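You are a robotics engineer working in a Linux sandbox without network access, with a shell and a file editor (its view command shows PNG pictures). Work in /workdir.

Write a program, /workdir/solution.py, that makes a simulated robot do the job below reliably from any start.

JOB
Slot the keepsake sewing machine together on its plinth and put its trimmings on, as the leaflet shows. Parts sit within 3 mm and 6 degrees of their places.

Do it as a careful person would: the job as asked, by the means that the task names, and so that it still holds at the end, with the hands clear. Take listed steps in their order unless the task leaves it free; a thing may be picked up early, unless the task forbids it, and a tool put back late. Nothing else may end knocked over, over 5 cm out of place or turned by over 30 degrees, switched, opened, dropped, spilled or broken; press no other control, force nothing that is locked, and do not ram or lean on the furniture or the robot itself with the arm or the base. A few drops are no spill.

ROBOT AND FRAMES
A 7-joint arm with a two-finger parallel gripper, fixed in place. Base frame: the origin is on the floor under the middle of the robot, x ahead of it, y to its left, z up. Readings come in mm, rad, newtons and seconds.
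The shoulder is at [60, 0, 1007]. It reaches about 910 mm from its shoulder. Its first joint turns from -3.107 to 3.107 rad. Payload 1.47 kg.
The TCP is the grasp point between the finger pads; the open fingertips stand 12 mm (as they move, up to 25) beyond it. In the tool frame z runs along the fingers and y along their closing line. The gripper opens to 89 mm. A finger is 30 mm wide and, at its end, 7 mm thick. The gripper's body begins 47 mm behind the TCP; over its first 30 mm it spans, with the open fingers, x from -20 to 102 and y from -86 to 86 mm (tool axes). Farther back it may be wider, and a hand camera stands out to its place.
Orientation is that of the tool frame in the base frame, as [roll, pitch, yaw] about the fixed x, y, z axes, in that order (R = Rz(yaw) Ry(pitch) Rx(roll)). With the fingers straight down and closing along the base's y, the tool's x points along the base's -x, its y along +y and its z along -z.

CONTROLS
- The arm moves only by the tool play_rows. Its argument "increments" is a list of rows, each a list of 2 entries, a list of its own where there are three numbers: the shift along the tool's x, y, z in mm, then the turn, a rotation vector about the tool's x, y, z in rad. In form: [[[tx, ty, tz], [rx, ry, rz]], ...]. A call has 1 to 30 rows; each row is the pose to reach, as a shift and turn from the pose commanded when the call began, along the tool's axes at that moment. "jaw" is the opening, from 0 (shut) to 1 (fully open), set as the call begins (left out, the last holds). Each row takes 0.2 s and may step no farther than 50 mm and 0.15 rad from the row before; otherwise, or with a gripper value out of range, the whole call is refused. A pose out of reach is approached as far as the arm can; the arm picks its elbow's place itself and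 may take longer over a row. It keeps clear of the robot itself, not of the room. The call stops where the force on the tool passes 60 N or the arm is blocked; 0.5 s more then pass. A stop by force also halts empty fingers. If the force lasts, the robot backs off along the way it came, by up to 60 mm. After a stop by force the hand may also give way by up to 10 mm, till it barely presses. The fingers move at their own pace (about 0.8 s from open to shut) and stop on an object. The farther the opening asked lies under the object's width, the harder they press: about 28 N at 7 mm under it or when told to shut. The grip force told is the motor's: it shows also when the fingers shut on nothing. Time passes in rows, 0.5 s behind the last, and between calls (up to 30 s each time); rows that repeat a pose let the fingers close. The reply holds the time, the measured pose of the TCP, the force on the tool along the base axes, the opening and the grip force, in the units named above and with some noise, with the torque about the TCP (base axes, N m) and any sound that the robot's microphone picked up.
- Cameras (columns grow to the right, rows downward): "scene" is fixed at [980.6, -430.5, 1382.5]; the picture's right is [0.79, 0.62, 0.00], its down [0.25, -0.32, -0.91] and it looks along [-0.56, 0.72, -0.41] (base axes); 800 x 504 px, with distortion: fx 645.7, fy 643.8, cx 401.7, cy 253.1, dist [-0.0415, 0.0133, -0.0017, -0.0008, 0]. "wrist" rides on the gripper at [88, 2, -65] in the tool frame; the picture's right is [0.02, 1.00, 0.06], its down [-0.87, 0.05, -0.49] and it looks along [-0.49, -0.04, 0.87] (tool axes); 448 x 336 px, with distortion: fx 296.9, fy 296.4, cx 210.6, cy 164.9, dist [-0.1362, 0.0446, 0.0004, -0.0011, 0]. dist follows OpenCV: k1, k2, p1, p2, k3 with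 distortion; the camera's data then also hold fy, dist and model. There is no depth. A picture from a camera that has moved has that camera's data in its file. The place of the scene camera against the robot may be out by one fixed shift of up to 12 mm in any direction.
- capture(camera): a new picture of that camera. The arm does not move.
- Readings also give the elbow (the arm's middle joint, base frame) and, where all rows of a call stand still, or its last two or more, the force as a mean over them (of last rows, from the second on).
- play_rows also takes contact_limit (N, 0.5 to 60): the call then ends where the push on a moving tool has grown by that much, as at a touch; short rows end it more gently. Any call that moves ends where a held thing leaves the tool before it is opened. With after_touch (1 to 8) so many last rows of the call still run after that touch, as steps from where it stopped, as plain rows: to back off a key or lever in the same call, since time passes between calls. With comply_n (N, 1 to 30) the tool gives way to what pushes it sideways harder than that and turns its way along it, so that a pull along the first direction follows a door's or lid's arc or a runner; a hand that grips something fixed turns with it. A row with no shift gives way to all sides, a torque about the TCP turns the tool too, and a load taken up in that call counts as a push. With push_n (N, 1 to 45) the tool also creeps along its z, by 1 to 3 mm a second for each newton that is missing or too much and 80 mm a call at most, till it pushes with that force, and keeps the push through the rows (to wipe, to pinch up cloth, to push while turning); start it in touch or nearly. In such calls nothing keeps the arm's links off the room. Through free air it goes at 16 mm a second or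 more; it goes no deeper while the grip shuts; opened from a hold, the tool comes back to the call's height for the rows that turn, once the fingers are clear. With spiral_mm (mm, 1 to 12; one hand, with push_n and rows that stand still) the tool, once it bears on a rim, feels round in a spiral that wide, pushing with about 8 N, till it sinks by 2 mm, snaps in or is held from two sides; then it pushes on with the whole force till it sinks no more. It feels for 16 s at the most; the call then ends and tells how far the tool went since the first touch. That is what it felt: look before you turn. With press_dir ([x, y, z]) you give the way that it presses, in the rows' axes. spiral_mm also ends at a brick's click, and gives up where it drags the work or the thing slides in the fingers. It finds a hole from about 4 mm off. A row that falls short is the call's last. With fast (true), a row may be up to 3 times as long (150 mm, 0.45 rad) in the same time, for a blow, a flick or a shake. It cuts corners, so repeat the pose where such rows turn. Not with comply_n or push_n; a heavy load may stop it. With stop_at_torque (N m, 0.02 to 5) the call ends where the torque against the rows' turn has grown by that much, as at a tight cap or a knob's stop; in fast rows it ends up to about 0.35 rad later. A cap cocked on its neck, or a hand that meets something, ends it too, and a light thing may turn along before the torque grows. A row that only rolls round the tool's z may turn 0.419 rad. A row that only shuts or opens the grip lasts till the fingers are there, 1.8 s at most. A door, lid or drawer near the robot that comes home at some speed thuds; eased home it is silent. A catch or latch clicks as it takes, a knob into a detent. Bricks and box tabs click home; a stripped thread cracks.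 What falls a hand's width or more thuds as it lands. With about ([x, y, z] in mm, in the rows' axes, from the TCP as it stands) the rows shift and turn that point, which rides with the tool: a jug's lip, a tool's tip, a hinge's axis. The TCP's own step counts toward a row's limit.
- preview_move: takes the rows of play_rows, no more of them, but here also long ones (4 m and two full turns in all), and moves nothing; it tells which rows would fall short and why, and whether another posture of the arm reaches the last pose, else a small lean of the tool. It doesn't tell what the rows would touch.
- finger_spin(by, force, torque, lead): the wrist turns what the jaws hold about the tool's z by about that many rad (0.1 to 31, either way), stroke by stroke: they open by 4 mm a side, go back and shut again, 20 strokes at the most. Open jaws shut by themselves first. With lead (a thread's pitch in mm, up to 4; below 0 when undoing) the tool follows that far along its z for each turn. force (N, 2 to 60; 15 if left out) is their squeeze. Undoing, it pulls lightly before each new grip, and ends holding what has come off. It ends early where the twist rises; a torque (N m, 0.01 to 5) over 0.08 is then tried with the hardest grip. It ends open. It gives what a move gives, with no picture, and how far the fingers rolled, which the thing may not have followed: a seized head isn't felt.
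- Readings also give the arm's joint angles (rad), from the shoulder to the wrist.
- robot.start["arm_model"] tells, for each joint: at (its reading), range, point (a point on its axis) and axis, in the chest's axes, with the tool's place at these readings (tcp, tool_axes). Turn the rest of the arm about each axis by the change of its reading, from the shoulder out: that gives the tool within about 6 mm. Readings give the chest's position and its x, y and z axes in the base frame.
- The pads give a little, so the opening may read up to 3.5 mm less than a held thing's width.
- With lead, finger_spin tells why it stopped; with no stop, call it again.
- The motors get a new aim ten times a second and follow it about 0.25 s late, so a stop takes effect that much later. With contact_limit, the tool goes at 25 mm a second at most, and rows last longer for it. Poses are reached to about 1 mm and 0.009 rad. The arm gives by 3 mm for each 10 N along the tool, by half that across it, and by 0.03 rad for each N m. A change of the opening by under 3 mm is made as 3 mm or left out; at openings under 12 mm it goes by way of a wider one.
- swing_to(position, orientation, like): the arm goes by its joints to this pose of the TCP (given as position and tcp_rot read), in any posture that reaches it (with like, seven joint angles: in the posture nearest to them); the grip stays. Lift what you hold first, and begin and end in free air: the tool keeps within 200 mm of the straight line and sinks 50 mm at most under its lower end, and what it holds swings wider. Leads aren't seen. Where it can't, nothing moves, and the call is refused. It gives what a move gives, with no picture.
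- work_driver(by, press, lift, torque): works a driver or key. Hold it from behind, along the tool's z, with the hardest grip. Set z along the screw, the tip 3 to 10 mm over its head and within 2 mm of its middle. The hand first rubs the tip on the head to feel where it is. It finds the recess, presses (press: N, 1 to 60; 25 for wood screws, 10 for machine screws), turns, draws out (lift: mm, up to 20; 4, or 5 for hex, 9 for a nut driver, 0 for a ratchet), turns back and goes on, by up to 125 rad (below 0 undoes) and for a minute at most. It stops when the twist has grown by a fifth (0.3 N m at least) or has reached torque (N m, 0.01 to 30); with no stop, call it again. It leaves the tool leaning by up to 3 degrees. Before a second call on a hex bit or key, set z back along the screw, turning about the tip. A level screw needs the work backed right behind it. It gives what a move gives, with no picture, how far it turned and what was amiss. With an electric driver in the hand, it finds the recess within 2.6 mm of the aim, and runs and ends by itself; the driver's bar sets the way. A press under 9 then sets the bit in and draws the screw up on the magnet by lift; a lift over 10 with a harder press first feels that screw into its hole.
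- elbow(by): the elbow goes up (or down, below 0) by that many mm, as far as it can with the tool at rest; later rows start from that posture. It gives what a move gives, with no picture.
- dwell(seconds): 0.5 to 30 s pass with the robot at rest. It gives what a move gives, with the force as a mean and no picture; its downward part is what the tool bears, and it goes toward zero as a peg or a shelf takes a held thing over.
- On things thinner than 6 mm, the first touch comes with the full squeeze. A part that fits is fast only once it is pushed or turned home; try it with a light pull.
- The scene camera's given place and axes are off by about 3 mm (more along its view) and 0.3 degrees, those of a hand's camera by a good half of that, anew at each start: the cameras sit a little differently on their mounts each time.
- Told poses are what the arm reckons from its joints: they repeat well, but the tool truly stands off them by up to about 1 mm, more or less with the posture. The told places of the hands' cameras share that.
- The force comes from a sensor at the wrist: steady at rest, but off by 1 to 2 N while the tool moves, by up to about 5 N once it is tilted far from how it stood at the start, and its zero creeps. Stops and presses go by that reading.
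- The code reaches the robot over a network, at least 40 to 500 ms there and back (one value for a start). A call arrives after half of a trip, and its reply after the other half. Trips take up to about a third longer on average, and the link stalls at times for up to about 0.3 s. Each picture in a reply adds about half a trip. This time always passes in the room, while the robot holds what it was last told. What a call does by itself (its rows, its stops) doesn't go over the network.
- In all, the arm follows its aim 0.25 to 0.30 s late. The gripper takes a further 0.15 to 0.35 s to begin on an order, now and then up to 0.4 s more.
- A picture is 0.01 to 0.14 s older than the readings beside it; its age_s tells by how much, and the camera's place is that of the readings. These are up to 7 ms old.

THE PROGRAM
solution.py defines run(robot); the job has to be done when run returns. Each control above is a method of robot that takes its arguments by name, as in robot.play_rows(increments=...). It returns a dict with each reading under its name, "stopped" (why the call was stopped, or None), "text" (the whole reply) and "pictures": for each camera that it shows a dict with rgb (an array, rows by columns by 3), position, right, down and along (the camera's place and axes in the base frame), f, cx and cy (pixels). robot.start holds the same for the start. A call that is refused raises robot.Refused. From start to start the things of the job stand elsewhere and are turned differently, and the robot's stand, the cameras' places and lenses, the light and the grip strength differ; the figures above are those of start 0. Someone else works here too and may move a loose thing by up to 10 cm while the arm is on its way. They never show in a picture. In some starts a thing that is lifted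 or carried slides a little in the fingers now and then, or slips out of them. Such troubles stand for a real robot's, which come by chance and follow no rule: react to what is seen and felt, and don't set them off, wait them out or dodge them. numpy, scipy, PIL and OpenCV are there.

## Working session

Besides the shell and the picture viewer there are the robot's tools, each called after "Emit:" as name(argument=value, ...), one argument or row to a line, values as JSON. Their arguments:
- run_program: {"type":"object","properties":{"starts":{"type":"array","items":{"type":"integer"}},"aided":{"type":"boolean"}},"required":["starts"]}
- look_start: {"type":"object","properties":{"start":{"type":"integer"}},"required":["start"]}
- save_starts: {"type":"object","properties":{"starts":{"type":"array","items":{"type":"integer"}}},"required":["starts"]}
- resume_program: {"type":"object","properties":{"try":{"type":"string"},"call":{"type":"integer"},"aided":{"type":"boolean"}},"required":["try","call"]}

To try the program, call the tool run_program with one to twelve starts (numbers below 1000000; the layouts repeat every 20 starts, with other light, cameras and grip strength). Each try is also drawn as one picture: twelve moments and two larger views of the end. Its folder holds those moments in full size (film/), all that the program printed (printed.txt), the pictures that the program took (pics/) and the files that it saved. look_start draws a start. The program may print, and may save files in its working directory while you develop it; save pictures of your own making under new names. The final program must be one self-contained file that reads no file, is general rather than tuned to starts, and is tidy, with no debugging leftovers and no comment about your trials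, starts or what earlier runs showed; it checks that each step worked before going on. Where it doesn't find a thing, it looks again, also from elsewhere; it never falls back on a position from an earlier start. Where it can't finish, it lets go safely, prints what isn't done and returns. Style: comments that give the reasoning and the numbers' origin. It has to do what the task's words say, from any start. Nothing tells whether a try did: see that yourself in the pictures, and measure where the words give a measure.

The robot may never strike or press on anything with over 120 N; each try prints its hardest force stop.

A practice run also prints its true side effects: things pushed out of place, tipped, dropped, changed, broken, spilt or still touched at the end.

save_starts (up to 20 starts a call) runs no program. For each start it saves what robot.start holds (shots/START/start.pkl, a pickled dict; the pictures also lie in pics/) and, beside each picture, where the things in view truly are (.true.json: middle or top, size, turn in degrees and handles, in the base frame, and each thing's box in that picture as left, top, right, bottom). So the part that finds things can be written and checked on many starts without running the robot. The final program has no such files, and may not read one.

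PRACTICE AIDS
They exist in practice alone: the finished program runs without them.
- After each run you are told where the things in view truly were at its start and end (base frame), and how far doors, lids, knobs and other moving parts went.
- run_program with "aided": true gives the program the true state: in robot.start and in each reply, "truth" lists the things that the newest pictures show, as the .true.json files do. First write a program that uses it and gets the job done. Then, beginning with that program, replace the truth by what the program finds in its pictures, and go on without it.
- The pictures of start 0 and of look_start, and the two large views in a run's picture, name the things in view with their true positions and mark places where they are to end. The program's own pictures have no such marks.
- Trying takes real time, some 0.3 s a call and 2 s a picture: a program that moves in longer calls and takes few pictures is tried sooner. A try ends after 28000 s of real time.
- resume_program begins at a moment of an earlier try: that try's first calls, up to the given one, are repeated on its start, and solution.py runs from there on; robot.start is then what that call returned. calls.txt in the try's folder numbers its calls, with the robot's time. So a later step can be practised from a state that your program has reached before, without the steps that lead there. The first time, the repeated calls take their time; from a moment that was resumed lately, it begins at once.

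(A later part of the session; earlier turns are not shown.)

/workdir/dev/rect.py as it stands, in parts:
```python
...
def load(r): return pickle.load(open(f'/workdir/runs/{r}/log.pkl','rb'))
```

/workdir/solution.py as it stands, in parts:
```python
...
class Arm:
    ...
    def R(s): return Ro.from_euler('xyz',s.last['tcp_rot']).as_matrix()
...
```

Emit:
run_program(
  starts=[31],
)

```text
start 31: the program ran to its end; ended at 34 s after 32 calls; force stops 0; side effects: none; picture: runs/006_start31/film.png
truly, at the start (base frame, mm): slotted plinth middle [434.0, 332.0, 758.0], turned 130.0 degrees; machine side middle [307.0, 517.0, 797.0], turned -39.0 degrees; machine side middle [277.0, 480.0, 797.0], turned -39.0 degrees; pink head plate middle [271.0, 419.0, 769.0], turned -39.0 degrees; hand wheel middle [207.0, 471.0, 772.0], turned -39.0 degrees; heart sign middle [208.0, 405.0, 769.0], turned 141.0 degrees; spool deck middle [478.0, 164.0, 755.0], turned 77.0 degrees; yellow miniature spool middle [303.0, 264.0, 755.0], turned -22.0 degrees; purple miniature spool middle [396.0, 147.0, 755.0], turned 52.0 degrees; pink pincushion middle [631.0, 208.0, 757.0], turned 33.0 degrees; silver thimble middle [380.0, 230.0, 755.0], turned 54.0 degrees; grey rest middle [564.0, 185.0, 753.0], turned -65.0 degrees; keepsake leaflet middle [518.0, 474.0, 892.0], turned -47.0 degrees
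truly, at the end (base frame, mm): slotted plinth middle [434.0, 332.0, 758.0], turned 130.0 degrees; machine side middle [307.0, 517.0, 797.0], turned -39.0 degrees; machine side middle [277.0, 480.0, 797.0], turned -39.0 degrees; pink head plate middle [271.0, 419.0, 769.0], turned -39.0 degrees; hand wheel middle [207.0, 471.0, 772.0], turned -39.0 degrees; heart sign middle [208.0, 405.0, 769.0], turned 141.0 degrees; spool deck middle [478.0, 164.0, 755.0], turned 77.0 degrees; yellow miniature spool middle [303.0, 264.0, 755.0], turned -22.0 degrees; purple miniature spool middle [396.0, 147.0, 755.0], turned 52.0 degrees; pink pincushion middle [631.0, 208.0, 757.0], turned 33.0 degrees; silver thimble middle [380.0, 230.0, 755.0], turned 54.0 degrees; keepsake leaflet middle [518.0, 474.0, 892.0], turned -47.0 degrees; grey rest middle [564.0, 185.0, 753.0], turned -65.0 degrees; grey parts stand middle [255.0, 463.0, 752.0], turned -39.0 degrees; leaf spray middle [209.0, 662.0, 751.0], turned -52.0 degrees; small cream petal ring middle [101.0, 588.0, 753.0], turned 17.0 degrees
ne, 'text': 'would fall short: row 2 (row 2: joint 2, 7 at its end (1 is at the shoulder); short by 2.0 mm and 0.384 rad; another posture of the arm reaches the last pose)', 'would fall short': 'row 2 (row 2: joint 2, 7 at its end (1 is at the shoulder); short by 2.0 mm and 0.384 rad; another posture of the arm reaches the last pose)', 'pictures': {}}
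{'stopped': None, 'text': 'every row is in reach', 'every row is in reach': '', 'pictures': {}}
[-27.9 177.6 182.3] err [-0.4  0.6  0. ] [-3. -2.  2.] [0.4, 0.0, 0.1] 2.6
[0. 0. 0.] err [-0.6  0.   0.2] [-4. -1.  5.] [0.1, -0.2, 0.1] 3.4
[0. 0. 0.] err [-0.6  0.1  0.2] [-4. -1.  5.] [0.1, -0.1, 0.1] 4.3
[0. 0. 0.] err [-0.6  0.   0.2] [-4. -1.  5.] [0.1, -0.2, 0.0] 5.1
[-0.1  0.2  0. ] err [-0.8  0.   0.2] [-4. -1.  5.] [0.1, -0.2, 0.1] 5.9
[-0.1  0.2  0. ] err [ 0.  -0.2  0.4] [-2. -0.  5.] [0.0, -0.1, 0.1] 6.7
[-0.1  0.2  0. ] err [-0.4 -0.1  0.3] [-4. -1.  5.] [0.0, -0.1, 0.0] 7.5
[-0.1  0.2  0. ] err [-0.5 -0.1  0.3] [-4. -1.  5.] [0.0, -0.1, 0.1] 8.3
[-0.1  0.2  0. ] err [-0.7 -0.1  0.3] [-4. -1.  5.] [0.0, -0.2, 0.1] 9.1
[ 0.2 -0.5  0. ] err [-0.2 -0.1  0.3] [-4. -1.  5.] [0.0, -0.1, 0.0] 9.9
[ 0.2 -0.5  0. ] err [-0.7  0.   0.5] [-4. -1.  5.] [0.0, -0.2, 0.0] 10.7
[ 0.2 -0.5  0. ] err [-0.1  0.   0.5] [-4. -1.  5.] [0.2, -0.2, 0.0] 11.5
[ 0.2 -0.5  0. ] err [-0.6  0.3  0.3] [-4. -1.  5.] [0.1, -0.1, -0.1] 12.3
[ 0.2 -0.5  0. ] err [0.1 0.  0.3] [-4. -1.  5.] [0.1, -0.1, -0.1] 13.1
[0. 0. 2.] err [ 0.  -0.3 -0.2] [-4. -1.  5.] [0.2, 0.0, 0.1] 13.9
[0. 0. 2.] err [ 0.  -0.2 -0.1] [-4. -1.  5.] [0.2, 0.0, 0.1] 14.7
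[0. 0. 2.] err [ 0.1  0.2 -0.2] [-4. -1.  5.] [0.0, -0.1, 0.1] 15.5
[0. 0. 2.] err [ 0.2 -0.2  0.6] [-4. -1.  5.] [0.1, 0.0, 0.1] 16.3
[0. 0. 2.] err [-1.   0.4  0.6] [-4. -1.  5.] [0.2, 0.1, 0.0] 17.1
[0. 0. 2.] err [0.3 0.1 0.5] [-4. -1.  5.] [0.1, -0.1, 0.1] 17.9
[ 0.  0. 10.] err [-0.2  0.3 -0.1] [-4. -1.  5.] [0.2, 0.0, 0.0] 20.1
[ 0.  0. 10.] err [-0.4 -0.1  0.3] [-1. -2.  5.] [0.1, 0.0, 0.1] 22.3
[ 0.  0. 10.] err [-0.5  0.1  0.6] [-4. -1.  5.] [0.1, 0.1, 0.0] 24.5
[ 0.  0. 10.] err [-0.5  0.4 -0.2] [-4. -1.  5.] [0.1, -0.1, 0.0] 26.1
[ 0.  0. 10.] err [-0.6  0.  -0.2] [-4. -1.  5.] [0.2, 0.0, 0.0] 27.7
[  0.   0. -10.] err [-0.2  0.   0.3] [-1. -2.  5.] [0.0, 0.1, -0.2] 29.3
[  0.   0. -10.] err [-0.3  0.   0.1] [-1. -2.  5.] [0.2, 0.0, -0.1] 30.9
[ 0.  0. 10.] err [-0.4 -0.6  0.1] [-4. -1.  5.] [0.0, 0.0, 0.3] 32.5
[ 0.  0. 10.] err [-0.2 -0.3  0.4] [-4. -1.  5.] [0.1, -0.1, 0.0] 34.1
```

View /workdir/pics/m1.png

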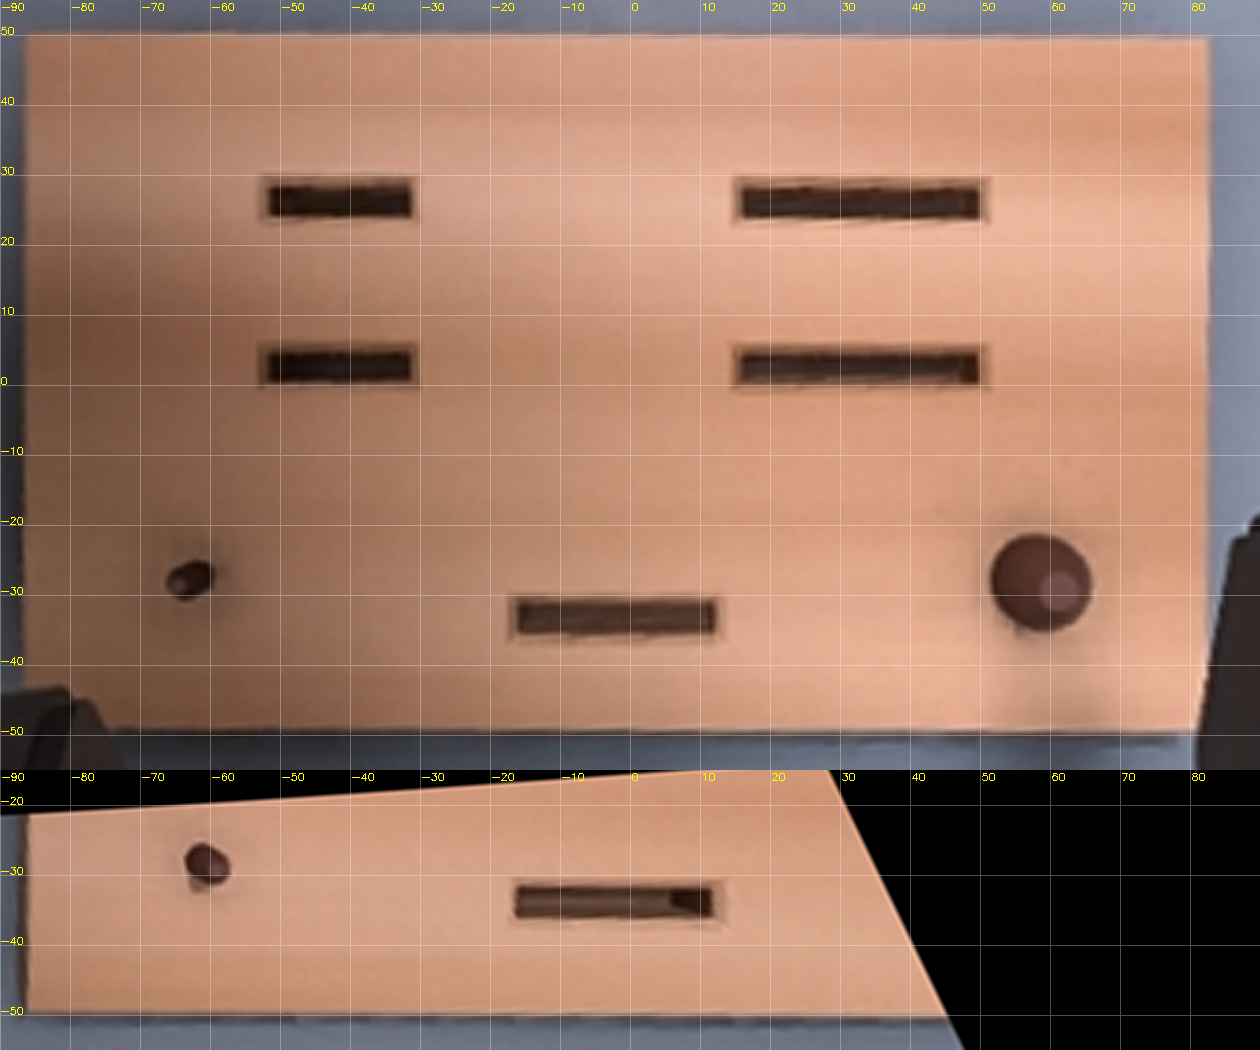

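View /workdir/pics/m2.png

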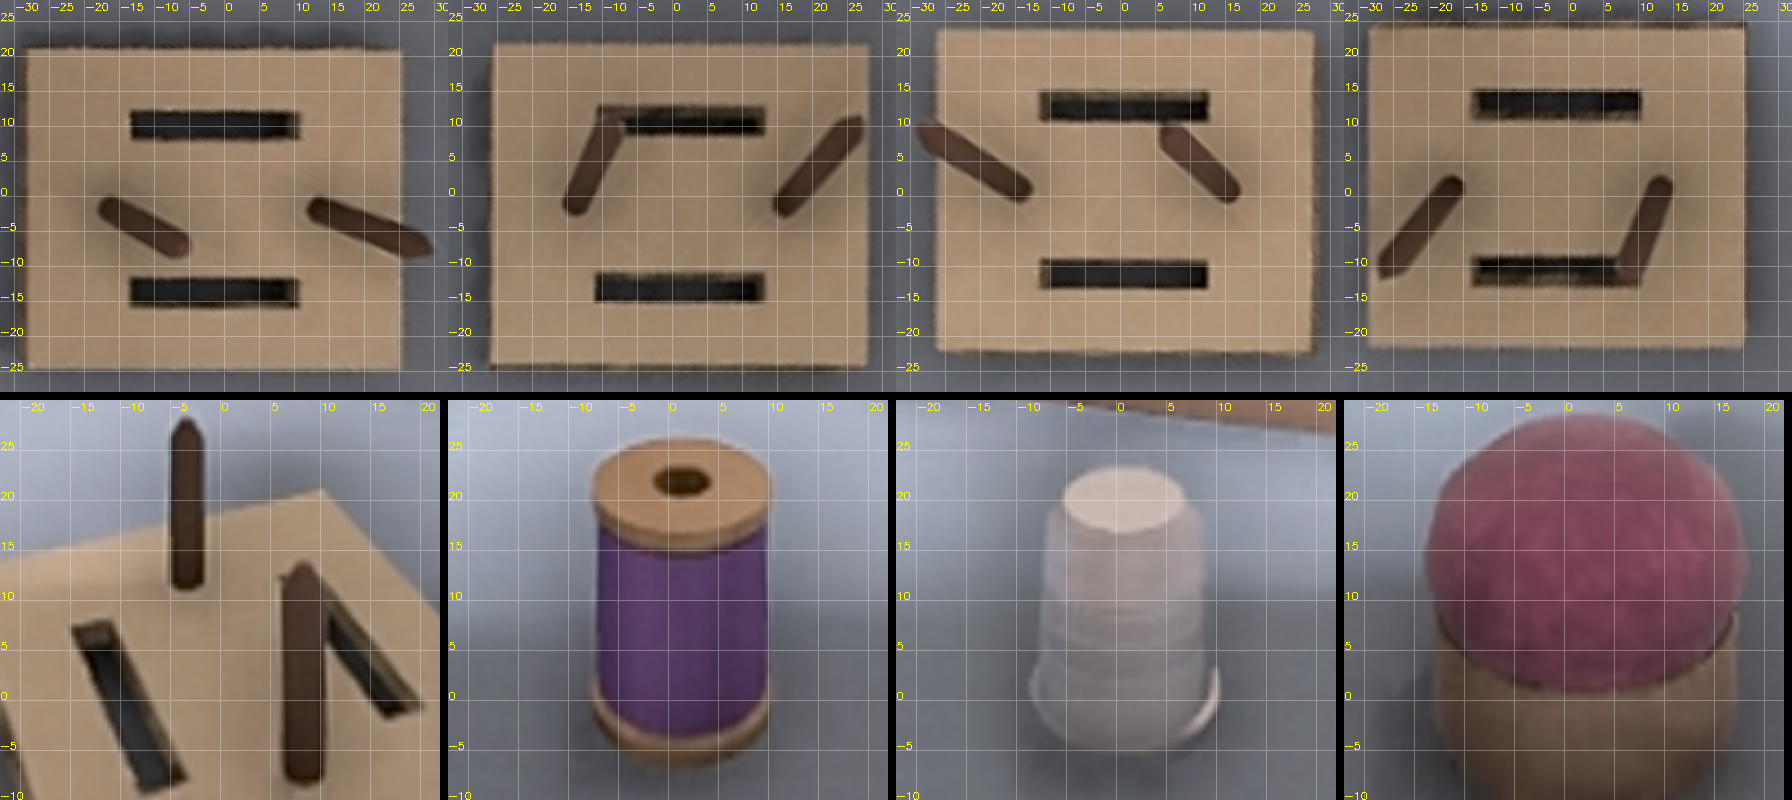

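```bash
cd /workdir
python - <<'EOF'
import json,numpy as np
rows={}
for i in range(20):
    d={}
    for c in ['scene','wrist']:
        for t in json.load(open(f'shots/{i}/pics/000_{c}.true.json'))['things']: d[(t['name'],tuple(t['centre']))]=t
    g=lambda n:[t for t in d.values() if n in t['name']]
    s=g('plinth')[0]['size'][0]/170
    for n in ['plinth','deck','yellow','thimble','pincushion','head','wheel','sign','rest','stand','machine side']:
        for t in g(n): rows.setdefault('size '+n,[]).append(np.array(t['size'])/s)
    if not g('stand'): continue
    S=g('stand')[0]; a=np.radians(S['yaw']); R=np.array([[np.cos(a),np.sin(a),0],[-np.sin(a),np.cos(a),0],[0,0,1]])
    for n in ['machine side','head','wheel','sign']:
        for k,t in enumerate(g(n)):
            l=R@(np.array(t['centre'])-S['centre'])/s
            rows.setdefault(n+str(k)+str(l[0]>20),[]).append(l)
for k,v in rows.items(): print(k,len(v),np.round(np.mean(v,0),1),np.round(np.std(v,0),1))
EOF
mkdir -p src; cat > src/10_geometry.py <<'EOF'
"""Assemble the keepsake sewing machine in the order of its leaflet.

The kit is modelled from measured outlines.  Its parts are found by matching
those models to the camera pictures, grips are chosen by their clearance, and
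each part is pressed home by feel and then looked at.  Lengths are in mm,
angles in rad, forces in N; poses are 4 x 4 matrices in the base frame.
"""
import itertools
from functools import lru_cache

import cv2
import numpy as np
from scipy import ndimage
from scipy.spatial.transform import Rotation

# ---------------------------------------------------------------------- poses

UP = np.array([0.0, 0.0, 1.0])
inv = np.linalg.inv
norm = np.linalg.norm


def pose(shift=(0, 0, 0), turn=(0, 0, 0)):
    """Pose from a shift and a rotation vector."""
    result = np.eye(4)
    result[:3, :3] = Rotation.from_rotvec(turn).as_matrix()
    result[:3, 3] = shift
    return result


def upright(x=0.0, y=0.0, z=0.0, yaw=0.0):
    return pose((x, y, z), (0, 0, yaw))


def raised(place, height):
    return upright(z=height) @ place


def apply(place, points):
    return np.asarray(points, float) @ place[:3, :3].T + place[:3, 3]


def turn_of(place):
    return Rotation.from_matrix(place[:3, :3]).as_rotvec()


def yaw_of(place):
    """Heading of the x axis; taken with the y axis so that a pitch leaves it alone."""
    x_axis = np.cross(place[:3, 1], UP) * np.sign(place[2, 2] or 1) + 1e-3 * place[:3, 0]
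    return np.arctan2(x_axis[1], x_axis[0])


def tilt_of(place):
    return np.arccos(np.clip(place[2, 2], -1, 1))


def wrap(angle):
    return (angle + np.pi) % (2 * np.pi) - np.pi


def unit(vectors):
    return vectors / np.maximum(norm(vectors, axis=-1, keepdims=True), 1e-9)


FINGERS_DOWN = pose(turn=(np.pi, 0, 0))
ON_EDGE = pose(turn=(np.pi / 2, 0, 0))     # stands an (x, y) outline up in the x-z plane
HALF_TURN = upright(yaw=np.pi)


def hand_pose(point, yaw, lean=0.0):
    """Fingers down with the camera towards `yaw`; `lean` > 0 tips the hand to the camera's side."""
    return upright(*point, yaw) @ pose(turn=(0, lean, 0)) @ FINGERS_DOWN


# --------------------------------------------------------------------- solids

def outline(*corners):
    """Polygon from (x, y) corners; (x, y, r) rounds a right-angled corner."""
    points = []
    for i, corner in enumerate(corners):
        here = np.array(corner[:2], float)
        if len(corner) == 2:
            points.append(here)
            continue
        back, on = (unit(np.array(corners[k % len(corners)][:2]) - here) for k in (i - 1, i + 1))
        for a in np.linspace(0, np.pi / 2, 6):
            points.append(here + corner[2] * (back * (1 - np.sin(a)) + on * (1 - np.cos(a))))
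    return np.array([p for p, q in zip(points, points[1:] + points[:1]) if norm(p - q) > 1e-6])


def rectangle(x0, x1, y0, y1, *radius):
    return outline((x0, y0, *radius), (x1, y0, *radius), (x1, y1, *radius), (x0, y1, *radius))


def arc(x, y, radius, start=0.0, end=2 * np.pi * 31 / 32):
    angles = np.linspace(start, end, 32)
    return np.c_[x + radius * np.cos(angles), y + radius * np.sin(angles)]


def walk(polygon, spacing):
    """Evenly spaced points round a closed polygon, and its direction at each."""
    steps = np.roll(polygon, -1, axis=0) - polygon
    ends = np.cumsum(norm(steps, axis=1))
    count = max(6, int(ends[-1] / spacing))
    way = (np.arange(count) + 0.5) * ends[-1] / count
    i = np.searchsorted(ends, way)
    along = unit(steps[i])
    return polygon[i] + steps[i] - along * (ends[i] - way)[:, None], along


class Region:
    """Signed distance to a polygon with holes, from a table."""

    def __init__(self, polygon, holes=()):
        size = np.ptp(polygon, axis=0).max()
        self.cell = max(0.1, size / 600)
        self.low = polygon.min(axis=0) - 12
        shape = ((polygon.max(axis=0) + 12 - self.low) / self.cell).astype(int)
        mask = np.zeros(shape[::-1], np.uint8)
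        for value, ring in [(1, polygon)] + [(0, hole) for hole in holes]:
            cv2.fillPoly(mask, [np.rint((ring - self.low) / self.cell).astype(np.int32)], value)
        outside, inside = (cv2.distanceTransform(m, cv2.DIST_L2, 5) for m in (1 - mask, mask))
        self.table = (outside - inside + mask) * self.cell
        self.last = shape - 1

    def distance(self, x, y):
        i, j = (x - self.low[0]) / self.cell, (y - self.low[1]) / self.cell
        ci, cj = np.clip(i, 0, self.last[0]), np.clip(j, 0, self.last[1])
        near = self.table[(cj + 0.5).astype(int), (ci + 0.5).astype(int)]
        beyond = np.hypot(i - ci, j - cj) * self.cell
        return np.where(beyond > 0, np.sqrt(near ** 2 + beyond * (beyond + 24)), near)


class Slab:
    """An anticlockwise outline of some thickness, with holes and painted marks.

    Edges come as (points, directions, colour on the left, colour on the right) as
    seen from outside; a colour of None stands for whatever lies behind.
    """

    def __init__(self, polygon, thickness, place, face=None, rim=None, holes=(), marks=()):
        self.polygon, self.half, self.place = polygon, thickness / 2, place
        self.face, self.rim, self.holes, self.marks = face, rim or face, holes, marks
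        self.region = Region(polygon, holes)
        low, high = polygon.min(axis=0), polygon.max(axis=0)
        self.corners = np.array(list(itertools.product(*zip(low, high), (-self.half, self.half))))

    def distance(self, points):
        flat = self.region.distance(points[..., 0], points[..., 1])
        deep = np.abs(points[..., 2]) - self.half
        return np.where((flat > 0) & (deep > 0), np.hypot(flat, deep), np.maximum(flat, deep))

    def edges(self, eye, spacing):
        near = np.sign(eye[2]) or 1.0

        def on_face(points, along, side):
            return np.c_[points, np.full(len(points), side * self.half)], np.c_[near * along, np.zeros(len(points))]

        points, along = walk(self.polygon, spacing)
        rim_seen = np.sum((eye[:2] - points) * along[:, ::-1] * (1, -1), axis=1) > 0
        yield *on_face(points[~rim_seen], along[~rim_seen], near), self.face if abs(eye[2]) > self.half else self.rim, None
        yield *on_face(points[rim_seen], along[rim_seen], near), self.face, self.rim
        yield *on_face(points[rim_seen], along[rim_seen], -near), self.rim, None
        if abs(eye[2]) > 0.15 * norm(eye):       # marks blur away at a grazing view
            for ring, inner, outer in [(hole, "dark", self.face) for hole in self.holes] + list(self.marks):
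                yield *on_face(*walk(ring, spacing), near), inner, outer

    def skin(self, spacing):
        """Points all over the surface."""
        rim = np.vstack([walk(self.polygon, spacing)[0], self.polygon])
        levels = np.linspace(-self.half, self.half, int(2 * self.half / spacing) + 2)
        axes = [np.arange(a + spacing / 2, b, spacing) for a, b in zip(self.polygon.min(axis=0), self.polygon.max(axis=0))]
        face = np.array(list(itertools.product(*axes)))
        face = face[self.region.distance(*face.T) < 0]
        return np.vstack([np.c_[rim, np.full(len(rim), z)] for z in levels]
                         + [np.c_[face, np.full(len(face), z)] for z in levels[[0, -1]]])


class Turned:
    """A solid of revolution; the profile runs upward as (radius, height, colour of the band above)."""

    def __init__(self, profile, x=0.0, y=0.0):
        self.profile = np.array([row[:2] for row in profile], float)
        self.colours = [row[2] for row in profile[:-1]]
        self.place = upright(x, y)
        self.region = Region(np.vstack([self.profile, self.profile[::-1] * (-1, 1)]))
        radius, heights = self.profile[:, 0].max(), self.profile[:, 1]
        self.corners = np.array(list(itertools.product((-radius, radius), (-radius, radius), (heights.min(), heights.max()))))

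    def distance(self, points):
        return self.region.distance(np.hypot(points[..., 0], points[..., 1]), points[..., 2])


class Body:
    """A thing made of solids, with its pose (None while unknown) and the scale of its model."""

    def __init__(self, name, solids, place=None, scale=1.0):
        self.name, self.solids, self.pose, self.scale = name, solids, place, scale
        corners = np.vstack([apply(solid.place, solid.corners) for solid in solids])
        self.low, self.high = corners.min(axis=0), corners.max(axis=0)

    def at(self, place):
        return Body(self.name, self.solids, place, self.scale)

    def point(self, model_points):
        return apply(self.pose, self.scale * np.asarray(model_points, float))

    def frame(self, x, y, z, yaw=0.0):
        return self.pose @ upright(x * self.scale, y * self.scale, z * self.scale, yaw)

    @property
    def middle(self):
        return self.point((self.low + self.high) / 2)

    @property
    def radius(self):
        return self.scale * norm(self.high - self.low) / 2

    def distance(self, points):
        local = apply(inv(self.pose), points) / self.scale
        return self.scale * np.min([solid.distance(apply(inv(solid.place), local)) for solid in self.solids], axis=0)


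EOF
cat > src/20_kit.py <<'EOF'
# -------------------------------------------------------------------- the kit
# Outlines measured in rectified close-up pictures, for a plinth of 170 x 100.  The whole kit
# shares one scale, which is measured on the plinth.  A part's origin lies where it bears on its seat.

PLATE = 4.0           # thickness of all the flat parts
BOARD = 16.0          # thickness of the plinth and of the parts stand
SLOT = 2.2            # half the width of a slot or notch


def notch(x, mouth, end):
    """Corners of a notch with its 2 x 4 lead-in, in anticlockwise order of the plate's outline."""
    way = np.sign(end - mouth)
    half = [(SLOT + 2, mouth), (SLOT, mouth + 4 * way), (SLOT, end)]
    return [(x - way * dx, z) for dx, z in half] + [(x + way * dx, z) for dx, z in half[::-1]]


def tab(x0, x1):
    return [(x0, 0), (x0, -9.5), (x0 + 1.5, -11), (x1 - 1.5, -11), (x1, -9.5), (x1, 0)]


def slot(x, y, length):
    return rectangle(x - length / 2 - 0.2, x + length / 2 + 0.2, y - SLOT, y + SLOT)


def peg(radius, foot, shoulder, tip_radius, top, x, y):
    return Turned([(radius, foot, "walnut"), (radius, shoulder, "walnut"), (tip_radius, top, "walnut"), (0, top)], x, y)


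def spool(thread):
    return [Turned([(9, 0, "wood"), (9, 2, "wood"), (8.6, 2, thread), (8.6, 20, "wood"), (9, 20, "wood"),
                    (9, 22, "wood"), (2.9, 22, "dark"), (0, 22)])]


PLINTH = [
    Slab(rectangle(-85, 85, -50, 50), BOARD, upright(z=-BOARD / 2), "wood",
         holes=[slot(x, y, length) for x, length in ((-40, 20), (35, 34)) for y in (2, 26)] + [slot(0, -33, 28)]),
    peg(6.5, 0, 6, 2.7, 12, 60, -28), peg(2.5, 0, 7, 1, 9, -60, -28)]
SIDE = [Slab(
    outline((-62, 0), *tab(-50, -30), *tab(18, 52), (62, 0), (62, 12, 3), (56, 12, 3), (56, 56, 5), (76, 56, 4),
            (76, 76, 4), *notch(67, 76, 66), (56, 76, 3), (56, 82, 3), (34, 82), (34, 86), (32, 88), (12, 88), (10, 86),
            (10, 82), (-29.5, 82), (-32.5, 84), *notch(-46, 84, 72), (-60, 84, 3), (-60, 38, 3), (-48, 38), (-48, 21),
            (-54, 21), (-54, 17), (-44, 17), (-44, 38), (-32, 38, 3), (-32, 56, 4), (22, 56, 5), (22, 12, 5), (-62, 12, 3)),
    PLATE, ON_EDGE, "teal", "cream",
    marks=[(arc(39, 35.6, 9), "gold", "teal"), (arc(39, 35.6, 7), "teal", "gold"), (arc(39, 35.6, 3.1), "gold", "teal"),
           (rectangle(-27, 24, 62.5, 75, 6.25), "gold", "teal"), (rectangle(-25.2, 22.2, 64.3, 73.2, 4.45), "teal", "gold")])]
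HEAD_PLATE = [Slab(
    outline((-23, -14), *notch(-12, -14, 0), *notch(12, -14, 0), (23, -14), (23, 28, 12), (-23, 28, 12)),
    PLATE, ON_EDGE, "pink", "cream")]
WHEEL = [Slab(
    outline(*notch(-12, -18, 0)[1:], *notch(12, -18, 0)[:-1], *arc(0, 4, 26, -0.93, np.pi + 0.93)),
    PLATE, ON_EDGE, "black", "cream",
    marks=[(arc(0, 4, 23), "gold", "black"), (arc(0, 4, 20.5), "black", "gold")])]
SIGN = [Slab(
    outline((-27, 0, 8), *tab(-14, 14), (27, 0, 8), (27, 30, 8), (-27, 30, 8)), PLATE, ON_EDGE, "red", "cream")]
DECK = [
    Slab(rectangle(-27, 27, -23, 23), PLATE, upright(z=PLATE / 2), "cream", holes=[slot(0, -12, 24), slot(0, 12, 24)]),
    peg(2, 4, 19.5, 0.7, 22, -15, 0), peg(2, 4, 19.5, 0.7, 22, 15, 0)]
THIMBLE = [Turned([(9, 0, "silver"), (9, 1.5, "silver"), (8.4, 2, "silver"), (7.4, 18, "silver"), (5.7, 21, "silver"), (0, 21)])]
PINCUSHION = [Turned([(15, 0, "wood"), (15, 10, "pink"), (16, 14, "pink"), (15, 19, "pink"), (11.5, 23.5, "pink"),
                      (6, 26, "pink"), (0, 26.5)])]
STAND = [Slab(rectangle(-80, 80, -100, 100), BOARD, upright(z=-BOARD / 2), "grey")]
REST = [Slab(rectangle(-40, 40, -8.3, 8.3), 13, upright(), "grey")]

# The leaflet's steps 2 to 7 (step 1 is the plinth itself): name, model, seat on the plinth as
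# (x, y, z, yaw), and how far above its seat the part first meets its slot, notch or pin.
STEPS = [
    ("rear side", SIDE, (0, 26, 0, 0), 11),
    ("front side", SIDE, (0, 2, 0, 0), 11),
    ("head plate", HEAD_PLATE, (-46, 14, 72, np.pi / 2), 26),
    ("hand wheel", WHEEL, (67, 14, 66, np.pi / 2), 28),
    ("spool deck", DECK, (22, 14, 82, 0), 6),
    ("yellow spool", spool("yellow"), (7, 14, 86, 0), 18),
    ("purple spool", spool("purple"), (37, 14, 86, 0), 18),
    ("thimble", THIMBLE, (60, -28, 0, 0), 12),
    ("pincushion", PINCUSHION, (-60, -28, 0, 0), 9),
    ("heart sign", SIGN, (0, -33, 0, 0), 11),
]

EOF
```

```text
size plinth 20 [170.   99.9  27.9] [0.  0.4 0.3]
size deck 20 [53.9 45.9 22. ] [0.3 0.3 0.4]
size yellow 20 [18. 18. 22.] [0.3 0.3 0.4]
size thimble 20 [18. 18. 21.] [0.3 0.3 0.3]
size pincushion 20 [32.  32.  26.6] [0.3 0.3 0.3]
size head 20 [45.9  4.2 42. ] [0.3 0.1 0.3]
size wheel 20 [52.   4.2 48. ] [0.3 0.1 0.3]
size sign 20 [53.9  4.2 41. ] [0.3 0.1 0.3]
size stand 16 [159.8 199.9  16. ] [0.4 0.3 0.3]
size machine side 40 [137.9   4.2  99. ] [0.4 0.1 0.4]
machine side0False 16 [ 7.1 78.  46.5] [0.6 0.4 0.5]
machine side1False 16 [ 7.2 28.  46.5] [0.6 0.3 0.5]
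head0False 12 [-43.9 -24.9  17.1] [0.4 0.5 0.4]
wheel0True 12 [ 42.3 -25.1  20.2] [0.3 0.4 0.4]
sign0False 16 [ -0.1 -77.9  17.6] [0.6 0.4 0.4]
head0True 4 [ 41.7 -24.9  17.1] [0.6 0.2 0.4]
wheel0False 4 [-44.  -24.6  20. ] [0.1 0.4 0.6]
size rest 9 [78.1 16.6 12.3] [3.2 0.6 0.7]
```

```bash
cd /workdir; cat > src/30_arm.py <<'EOF'

# ------------------------------------------------------------ the arm and hand

WIDEST = 89.0
ACROSS = pose(turn=Rotation.from_matrix([[0, 0, 1], [1, 0, 0], [0, 1, 0]]).as_rotvec())   # outline in the y-z plane
STILL = [[0, 0, 0], [0, 0, 0]]


class Setback(Exception):
    """A step did not work out; the text says how."""


def fingertip(gap):
    """How far the tips stand beyond the TCP: they swing on 55 mm links, from 12 (open) to 25."""
    return 12 + np.sqrt(55 ** 2 - (gap / 2 - 9) ** 2) - 42


class Arm:
    """The robot's moves, its reach and the shape of its hand."""

    def __init__(self, robot):
        self.robot, self.state = robot, robot.start
        self.model = robot.start["arm_model"]
        self.chest = np.array(robot.start["chest position"])
        self.shoulder = self.chest + self.model["point"][0]
        self.mount = inv(self.pose) @ camera_pose(robot.start["pictures"]["wrist"])

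    @property
    def pose(self):
        return pose(self.state["position"], Rotation.from_euler("xyz", self.state["tcp_rot"]).as_rotvec())

    @property
    def gap(self):
        return self.state["finger_gap"]

    @lru_cache(maxsize=None)
    def hand(self, gap):
        """The hand in the tool frame, as traced in the scene camera's pictures."""
        half, tip = gap / 2, fingertip(gap)
        knuckle = np.array([52 + 0.78 * half, -41 - 0.55 * half])
        links = outline((half + 1, tip - 38), (min(half + 1, 15), -47), (45, -85), knuckle - (0, 9), knuckle, (half + 17, tip - 38))
        camera = apply(self.mount, (0, 0, -15))
        solids = [Slab(outline((-20, -47), (-38, -150), (-38, -300), (38, -300), (38, -150), (30, -47)), 100, ON_EDGE),
                  Slab(rectangle(-57, -30, -120, -80), 32, ON_EDGE),
                  Slab(rectangle(-15, 15, -15, 15), 30, self.mount @ upright(z=-15)),
                  Slab(outline((35, -116), (35, -128), camera[::2] - (0, 6), camera[::2] + (0, 6)), 14, ON_EDGE)]
        for side in (np.eye(4), HALF_TURN):
            pad = outline((-15, tip - 38), (15, tip - 38), (15, tip, 4), (-15, tip, 4))
            solids += [Slab(pad, 7, side @ upright(y=half + 3.5) @ ON_EDGE),
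                       Slab(rectangle(-10, 10, tip - 38, tip - 9), 6, side @ upright(y=half + 10) @ ON_EDGE),
                       Slab(links, 30, side @ ACROSS)]
        return Body("hand", solids, np.eye(4))

    @lru_cache(maxsize=None)
    def skin(self, gap):
        solids = self.hand(gap).solids
        return np.vstack([apply(solid.place, solid.skin(7 if solid is solids[0] else 4)) for solid in solids])

    def joints_for(self, target):
        """Joint angles that reach the pose with the elbow on top, or None."""
        points, axes = np.array(self.model["point"]) + self.chest, np.array(self.model["axis"])
        tool = pose(self.chest + self.model["tcp"], Rotation.from_matrix(np.array(self.model["tool_axes"]).T).as_rotvec())
        bearing = self.bearing(target[:3, 3])
        angles = np.array([bearing, 0.3, 0, 1.8, 0, 1.0, wrap(bearing - yaw_of(target))])
        for _ in range(30):
            moved, lines = np.eye(4), []
            for point, axis, change in zip(points, axes, angles - self.model["at"]):
                lines.append((apply(moved, point), moved[:3, :3] @ axis))
                moved = moved @ pose(point, axis * change) @ pose(-point)
            reached = moved @ tool
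            error = np.r_[target[:3, 3] - reached[:3, 3], 300 * turn_of(target @ inv(reached))]
            if norm(error) < 1:
                angles[6] = wrap(angles[6])
                return angles
            jacobian = np.array([np.r_[np.cross(axis, reached[:3, 3] - point), 300 * axis] for point, axis in lines]).T
            jacobian[:, 2] = 0
            step = np.linalg.solve(jacobian.T @ jacobian + 100 * np.eye(7), jacobian.T @ error)
            angles += step * min(1, 0.4 / np.abs(step).max())
        return None

    def strain(self, target):
        """0 for an easy pose; grows near the ends of the elbow and last joint and near a straight wrist."""
        angles = self.joints_for(target)
        if angles is None:
            return np.inf
        excess = np.array([abs(angles[6]) - 2.8, 0.35 - angles[5], angles[3] - 2.8, 0.75 - angles[3], abs(angles[4]) - 1.2])
        return float(np.maximum(excess, 0) @ (4, 10, 10, 10, 3))

    def bearing(self, point):
        return np.arctan2(point[1] - self.shoulder[1], point[0] - self.shoulder[0])

    def course(self, target, step=40.0, start=None):
        """Poses on the way to the target, turning the way round that the last joint has room for."""
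        last_joint = self.state["joint angles"][6]
        if start is None:
            start = self.pose
        elif (angles := self.joints_for(start)) is not None:
            last_joint = angles[6]
        turn = wrap(yaw_of(target) - yaw_of(start))
        if abs(turn) + norm(target[:3, 3] - start[:3, 3]) / 500 > 0.3 and (angles := self.joints_for(target)) is not None:
            swing = self.bearing(target[:3, 3]) - self.bearing(start[:3, 3])
            if abs(last_joint + swing - turn) > 2.4:
                turn += 2 * np.pi * np.rint((last_joint + swing - turn - angles[6]) / (2 * np.pi))
        rest = turn_of(inv(upright(yaw=turn) @ start) @ target)
        shift = target[:3, 3] - start[:3, 3]
        count = int(max(norm(shift) / step, (abs(turn) + norm(rest)) / 0.13)) + 1
        poses = []
        for share in np.arange(1, count + 1) / count:
            poses.append(upright(yaw=turn * share) @ start @ pose(turn=rest * share))
            poses[-1][:3, 3] = start[:3, 3] + shift * share
        return poses

    def play(self, rows, **options):
        self.state = self.robot.play_rows(increments=rows, **options)
        return self.state["stopped"]

    def move(self, target, step=40.0, **options):
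        """Go in a straight line; returns why the robot stopped short, or None.

        Rows are reckoned from the measured pose, so each move takes out the lag that the last one left.
        """
        poses = self.course(target, step)
        while poses:
            origin = inv(self.pose)
            batch, poses = poses[:22], poses[22:]       # 22 rows turn by less than half a turn
            if stopped := self.play([[(origin @ p)[:3, 3].tolist(), turn_of(origin @ p).tolist()] for p in batch], **options):
                return stopped
        return None

    def set_gap(self, gap):
        self.play([STILL], jaw=float(np.clip(gap / WIDEST, 0, 1)))


def camera_pose(picture):
    axes = np.array([picture["right"], picture["down"], picture["along"]]).T
    return pose(picture["position"], Rotation.from_matrix(axes).as_rotvec())


EOF
cat > dev/aided1.py <<'EOF'
import pickle,time
def truth_bodies(rep):
    T=rep['truth']; g=lambda n:[t for t in T if n in t['name']]
    return g
def tb(t,name,solids,s,flip=0):
    b=Body(name,solids,None,s); b.pose=upright(*t['centre'],np.radians(t['yaw'])+flip)@pose(-(b.low+b.high)/2*s); return b
def room(arm,H,gap,obst,table,cap=4):
    P0=arm.skin(int(round(gap))); w=np.clip((fingertip(gap)-P0[:,2])/30,1,2.5); P=apply(H,P0)
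    best=min(cap,((P[:,2]-table)/w).min())
    for b in obst:
        m=norm(P-b.middle,axis=1)<b.radius+cap*2.5
        if m.any(): best=min(best,(b.distance(P[m])/w[m]).min())
    return best
def grips(b):
    s=b.scale; n=b.name
    def G(x,z,yaw,lean,width): return hand_pose((x*s*np.cos(0),0,z*s),yaw,lean)@upright(z=-fingertip(width))
    if 'side' in n:
        for yaw in (0,np.pi):
            for x in (14,0,28): yield G(x,62,yaw,0,4),4,18,abs(x-14)/30
    elif n in('head plate','hand wheel'):
        for yaw in (0,np.pi): yield G(0,15 if n=='head plate' else 19,yaw,0,4),4,16,0
    elif n=='heart sign':
        for yaw in (0,np.pi):
            for x in (0,-8,-16,-22,8,16):
                for lean in (0,-.15,.15,-.3,.3): yield G(x,17,yaw,lean,4),4,14,abs(x)/30+abs(lean)
    elif n=='spool deck':
        for yaw in (np.pi/2,-np.pi/2): yield G(0,7,yaw,0,34*s),34*s,34*s+10,0
    else:
        w={'thimble':16,'pincushion':32}.get(n,18)*s
        for lean in (0,-.2,.2,-.4,.4,-.6,.6): yield G(0,6+11*abs(np.sin(lean)),0,lean,w),w,w+10,2*abs(lean)
def run(robot):
    arm=Arm(robot); log=[]
    def cap(name,cam='wrist'):
        c=robot.capture(camera=cam); log.append((name,{**arm.state,**c})); return truth_bodies(c)
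    def st(tag): print('  ',tag,arm.state['stopped'],np.round(arm.pose[:3,3],1),arm.state['ft_force'],arm.state['torque'],arm.gap,arm.state['gripper_force'],[l for l in arm.state['text'].split('\n') if l.split(':')[0] not in ('time_s','position','tcp_rot','ft_force','torque','finger_gap','gripper_force','joint angles','elbow','chest position','chest axes',"joints allow a turn about the tool's z of")])
    g=truth_bodies(robot.start)
    s=(g('plinth')[0]['size'][0]+g('plinth')[0]['size'][1]+g('machine side')[0]['size'][0]+g('machine side')[0]['size'][2])/(270+138+99)
    c=np.array(g('plinth')[0]['centre'])
    arm.move(hand_pose([c[0]*.9,c[1]*.9,1080],arm.bearing(c)+2.4)); g2=cap('over')
    g0=g; g=lambda n:g0(n) or g2(n)
    plinth=tb(g('plinth')[0],'plinth',PLINTH,s); table=plinth.pose[2,3]-16*s
    keys={'rear side':('machine side',0),'front side':('machine side',1),'yellow spool':('yellow mini',0),'purple spool':('purple mini',0)}
    parts={}
    for n,m,_,_ in STEPS:
        k,i=keys.get(n,(n,0)); parts[n]=tb(g(k)[i],n,m,s)
    fixed=[plinth,tb(g('parts stand')[0],'stand',STAND,s)]
    if g('keepsake'):
        L=g('keepsake')[0]; w,d,h=L['size']
        fixed.append(tb(L,'leaflet',[Slab(outline((0,0),(d,0),(d,h),(h*.445,h)),w,ACROSS)],1))
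    else: print('no leaflet')
    def travel(T,extra=0):
        z=table+165+extra
        if arm.pose[2,3]<z-5 and arm.move(raised(arm.pose,z-arm.pose[2,3])): st('UP')
        if arm.move(raised(T,max(0,z-T[2,3]))): st('OVER')
        if T[2,3]<z and arm.move(T): st('DOWN')
    for n,m,seat,entry in STEPS:
        b=parts[n]; obst=fixed+[p for p in parts.values() if p is not b]; t0=time.time()
        rnd=isinstance(m[0],Turned); spins=np.arange(24)*np.pi/12 if rnd else [0]
        best=None
        for G,width,opening,cost in grips(b):
            def rate(places,lift):
                out=[]
                for p in places:
                    H=p@G; r=room(arm,H,opening,obst,table-1)
                    if r>0: r=min([r]+[room(arm,raised(H,lift)@upright(z=-d),opening,obst,table) for d in (0,20,45,70)])
                    out.append((r-(arm.strain(H) if r>0 else 0),len(out),p))
                return max(out)
            a=rate([b.pose@upright(yaw=k) for k in spins],0)
            c=rate([plinth.frame(*seat)@upright(yaw=k) for k in (spins if rnd or 'side' in n else (0,np.pi))],entry+6)
            sc=min(a[0],c[0])-cost
            if best is None or sc>best[0]: best=(sc,a[2]@G,inv(plinth.frame(*seat))@c[2],G,width,opening,a[0],c[0])
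            if sc>3.5: break
        sc,H,spin,G,width,opening=best[:6]
        print(n,'score',np.round([sc,*best[6:]],1),'G',np.round(G[:3,3]),'lean',round(np.pi-tilt_of(H),2),round(time.time()-t0,1))
        if sc<-1: continue
        travel(H@upright(z=-45)); arm.set_gap(opening); arm.move(H@upright(z=-25))
        if arm.move(H,4,contact_limit=6): st('PICK')
        arm.set_gap(0); st('grip'); held=inv(arm.pose)@H@inv(G)
        if not rnd and n!='spool deck':
            held=held.copy(); y=held[:3,1]; tgt=np.array([0,np.sign(y[1]),0]); c0=np.array([0,0,18.])
            held=pose(c0,np.cross(y,tgt))@pose(-c0)@held
        held[1,3]=0
        if arm.move(raised(arm.pose,20),5): st('LIFT')
        def inhand(tag):
            gg=cap(n+tag); k=keys.get(n,(n,0))[0]; exp=b.at(arm.pose@held).middle
            ts=sorted(gg(k),key=lambda t:norm(t['centre']-exp))
            if ts: print('  ',tag,'off',np.round(arm.pose[:3,:3].T@(ts[0]['centre']-exp),1),'tilt',ts[0]['tilt'],'yaw',round(np.degrees(wrap(2*(np.radians(ts[0]['yaw'])-yaw_of(arm.pose@held))))/2,1))
            else: print('   not seen')
            if gg('plinth'):
                p=tb(gg('plinth')[0],'plinth',PLINTH,s).pose
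                if np.abs(p-plinth.pose).max()>1e-3: print('   plinth moved',np.round(p[:3,3]-plinth.pose[:3,3],1),round(yaw_of(p)-yaw_of(plinth.pose),3))
                plinth.pose=p
        F=plinth.frame(*seat)@spin@inv(held)
        travel(raised(F,entry+10)@upright(z=-40),75 if 'side' in n else 20); arm.move(raised(F,entry+10),10); inhand('hover')
        if arm.gap<width-4 or arm.gap<2: print('   LOST'); cap('lost','scene'); break
        F=plinth.frame(*seat)@spin@inv(held)
        arm.move(raised(F,entry+3),3)
        arm.move(raised(F,-2),2,contact_limit=4); st('down left %.1f'%(arm.pose[2,3]-F[2,3]))
        if arm.pose[2,3]-F[2,3]>1.5:
            arm.move(raised(F,-3),1.5,contact_limit=12); st('down2 left %.1f'%(arm.pose[2,3]-F[2,3]))
        if arm.pose[2,3]-F[2,3]>2.5:
            arm.play([STILL]*3,push_n=12,spiral_mm=3,press_dir=(arm.pose[:3,:3].T@-UP).tolist()); st('spiral left %.1f'%(arm.pose[2,3]-F[2,3]))
        arm.set_gap(max(13,width+7)); arm.move(arm.pose@upright(z=-40),8)
        b.pose=plinth.frame(*seat)
        gg=cap(n+'done'); ts=sorted(gg(keys.get(n,(n,0))[0]),key=lambda t:norm(t['centre']-b.middle))
        if gg('plinth'): plinth.pose=tb(gg('plinth')[0],'plinth',PLINTH,s).pose;b.pose=plinth.frame(*seat)
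        if ts: print('   RESULT',np.round(plinth.pose[:3,:3].T@(ts[0]['centre']-b.middle),1),ts[0]['tilt'])
        arm.move(arm.pose@upright(z=-50))
    pickle.dump(log,open('log.pkl','wb'))
EOF
cat src/10_geometry.py src/20_kit.py src/30_arm.py dev/aided1.py > solution.py; python -c "import solution"
```

```text
(no output)
```

Emit:
run_program(
  starts=[2],
  aided=true,
)

```text
start 2: the program ran to its end; ended at 293 s after 168 calls; force stops 0; side effects: none; picture: runs/007_start2/film.png
truly, at the start (base frame, mm): slotted plinth middle [411.0, 382.0, 747.0], turned -35.0 degrees; machine side middle [263.0, 517.0, 785.0], turned -55.0 degrees; machine side middle [224.0, 489.0, 785.0], turned -55.0 degrees; pink head plate middle [155.0, 501.0, 757.0], turned 125.0 degrees; hand wheel middle [202.0, 433.0, 760.0], turned 125.0 degrees; heart sign middle [137.0, 437.0, 758.0], turned 125.0 degrees; spool deck middle [556.0, 314.0, 744.0], turned 16.0 degrees; yellow miniature spool middle [274.0, 291.0, 744.0], turned -101.0 degrees; purple miniature spool middle [562.0, 163.0, 744.0], turned -83.0 degrees; pink pincushion middle [458.0, 210.0, 746.0], turned -158.0 degrees; silver thimble middle [434.0, 460.0, 743.0], turned 60.0 degrees; keepsake leaflet middle [500.0, 563.0, 881.0], turned -33.0 degrees; grey rest middle [535.0, 241.0, 740.0], turned -88.0 degrees; grey parts stand middle [198.0, 480.0, 741.0], turned -55.0 degrees; small cream petal ring middle [31.0, 528.0, 742.0], turned 36.0 degrees
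truly, at the end (base frame, mm): slotted plinth middle [413.0, 380.0, 747.0], turned -35.0 degrees; machine side middle [433.0, 397.0, 785.0], turned -35.0 degrees; machine side middle [420.0, 378.0, 785.0], turned -35.0 degrees; pink head plate middle [385.0, 416.0, 824.0], turned 55.0 degrees; hand wheel middle [473.0, 355.0, 817.0], turned 55.0 degrees; heart sign middle [137.0, 437.0, 758.0], turned 125.0 degrees; spool deck middle [438.0, 379.0, 837.0], turned -35.0 degrees; yellow miniature spool middle [426.0, 387.0, 841.0], turned -170.0 degrees; purple miniature spool middle [449.0, 370.0, 841.0], turned 160.0 degrees; pink pincushion middle [351.0, 391.0, 761.0], turned -125.0 degrees; silver thimble middle [445.0, 325.0, 759.0], turned -140.0 degrees; grey parts stand middle [198.0, 480.0, 741.0], turned -55.0 degrees; keepsake leaflet middle [500.0, 563.0, 881.0], turned -33.0 degrees; grey rest middle [535.0, 241.0, 740.0], turned -88.0 degrees; small cream petal ring middle [31.0, 528.0, 742.0], turned 36.0 degrees; leaf spray middle [109.0, 633.0, 739.0], turned -33.0 degrees
6 26.3 []
   RESULT [-0.6  0.5 -0.7] 0
spool deck score [4. 4. 4.] G [-0.  0. 31.] lean 0.0 0.1
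   grip None [555.8 314.1 764.2] [-0.3, -0.1, -0.1] [0.01, -0.03, 0.0] 31.7 27.7 ['mean force: [-0.29, 0.0, -0.15]']
   hover off [0.1 0.3 0.5] tilt 0 yaw -0.1
   down left 2.4 stopped in row 6: the force on the tool changed by as much as was asked; the commanded pose now lies on the row's line, as far along as the tool got [438.9 378.8 860.5] [-0.8, 0.2, -0.2] [0.01, -0.05, 0.0] 32.4 28.1 ["stopped in row 6: the force on the tool changed by as much as was asked; the commanded pose now lies on the row's line, as far along as the tool got"]
   down2 left -0.2 None [437.9 379.1 857.9] [-0.5, 0.1, 2.9] [0.11, 0.06, 0.01] 32.4 27.7 []
   RESULT [ 0.   0.1 -0.9] 0
yellow spool score [4. 4. 4.] G [ 0.  0. 31.] lean 0.0 0.5
   grip None [274.2 291.4 764.1] [-0.2, -0.3, 0.2] [0.06, -0.02, 0.01] 16.6 28.1 ['mean force: [-0.29, -0.27, 0.15]']
   hover off [-1.   0.2 -0.1] tilt 0 yaw 44.9
   down left -0.2 None [426.6 387.5 861.6] [-0.7, -0.4, 2.4] [0.07, -0.04, 0.02] 16.6 27.8 []
   RESULT [-0.1 -0.2 -0.7] 0
purple spool score [4. 4. 4.] G [ 0.  0. 31.] lean 0.0 0.3
   grip None [561.9 164.2 763.5] [-0.2, 0.1, -0.1] [0.0, -0.02, 0.0] 16.6 27.9 ['mean force: [-0.21, -0.01, -0.11]']
   hover off [-0.6 -0.3  0. ] tilt 0 yaw 14.3
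   down left -0.4 None [450.4 370.2 860.8] [-0.2, 0.0, 2.1] [0.02, 0.0, 0.0] 16.6 28.1 []
   RESULT [ 0.6 -0.4 -0.7] 0
thimble score [0.8 1.6 4. ] G [-10.   0.  33.] lean 0.4 1.4
   grip None [431.3 470.4 765.5] [-0.1, -0.1, 0.0] [0.02, -0.02, 0.02] 16.6 28.0 ['mean force: [-0.16, -0.19, -0.12]']
   hover off [-0.6  0.2 -0.2] tilt 0 yaw -45.1
   down left -0.7 None [444.2 315.1 780.8] [-0.2, -0.2, 2.3] [0.08, -0.05, -0.01] 16.6 27.4 []
   RESULT [-0.2  0.9  0. ] 0
pincushion score [3.6 4.  4. ] G [ 5.  0. 32.] lean 0.2 1.0
   grip None [452.2 211.9 765.8] [0.1, -0.2, 0.3] [0.01, 0.04, 0.0] 29.2 27.9 ['mean force: [0.09, -0.23, 0.22]']
   hover off [ 0.4 -0.1 -0.3] tilt 0 yaw 45.1
   down left -0.4 stopped in row 8: the force on the tool changed by as much as was asked; the commanded pose now lies on the row's line, as far along as the tool got [344.9 390.4 781. ] [-0.4, -0.4, 0.3] [0.05, -0.06, 0.0] 29.2 28.5 ["stopped in row 8: the force on the tool changed by as much as was asked; the commanded pose now lies on the row's line, as far along as the tool got"]
   RESULT [ 0.3  0.2 -0.6] 0
heart sign score [-1.2  4.  -0.9] G [-7. -0. 40.] lean 0.3 0.9
```

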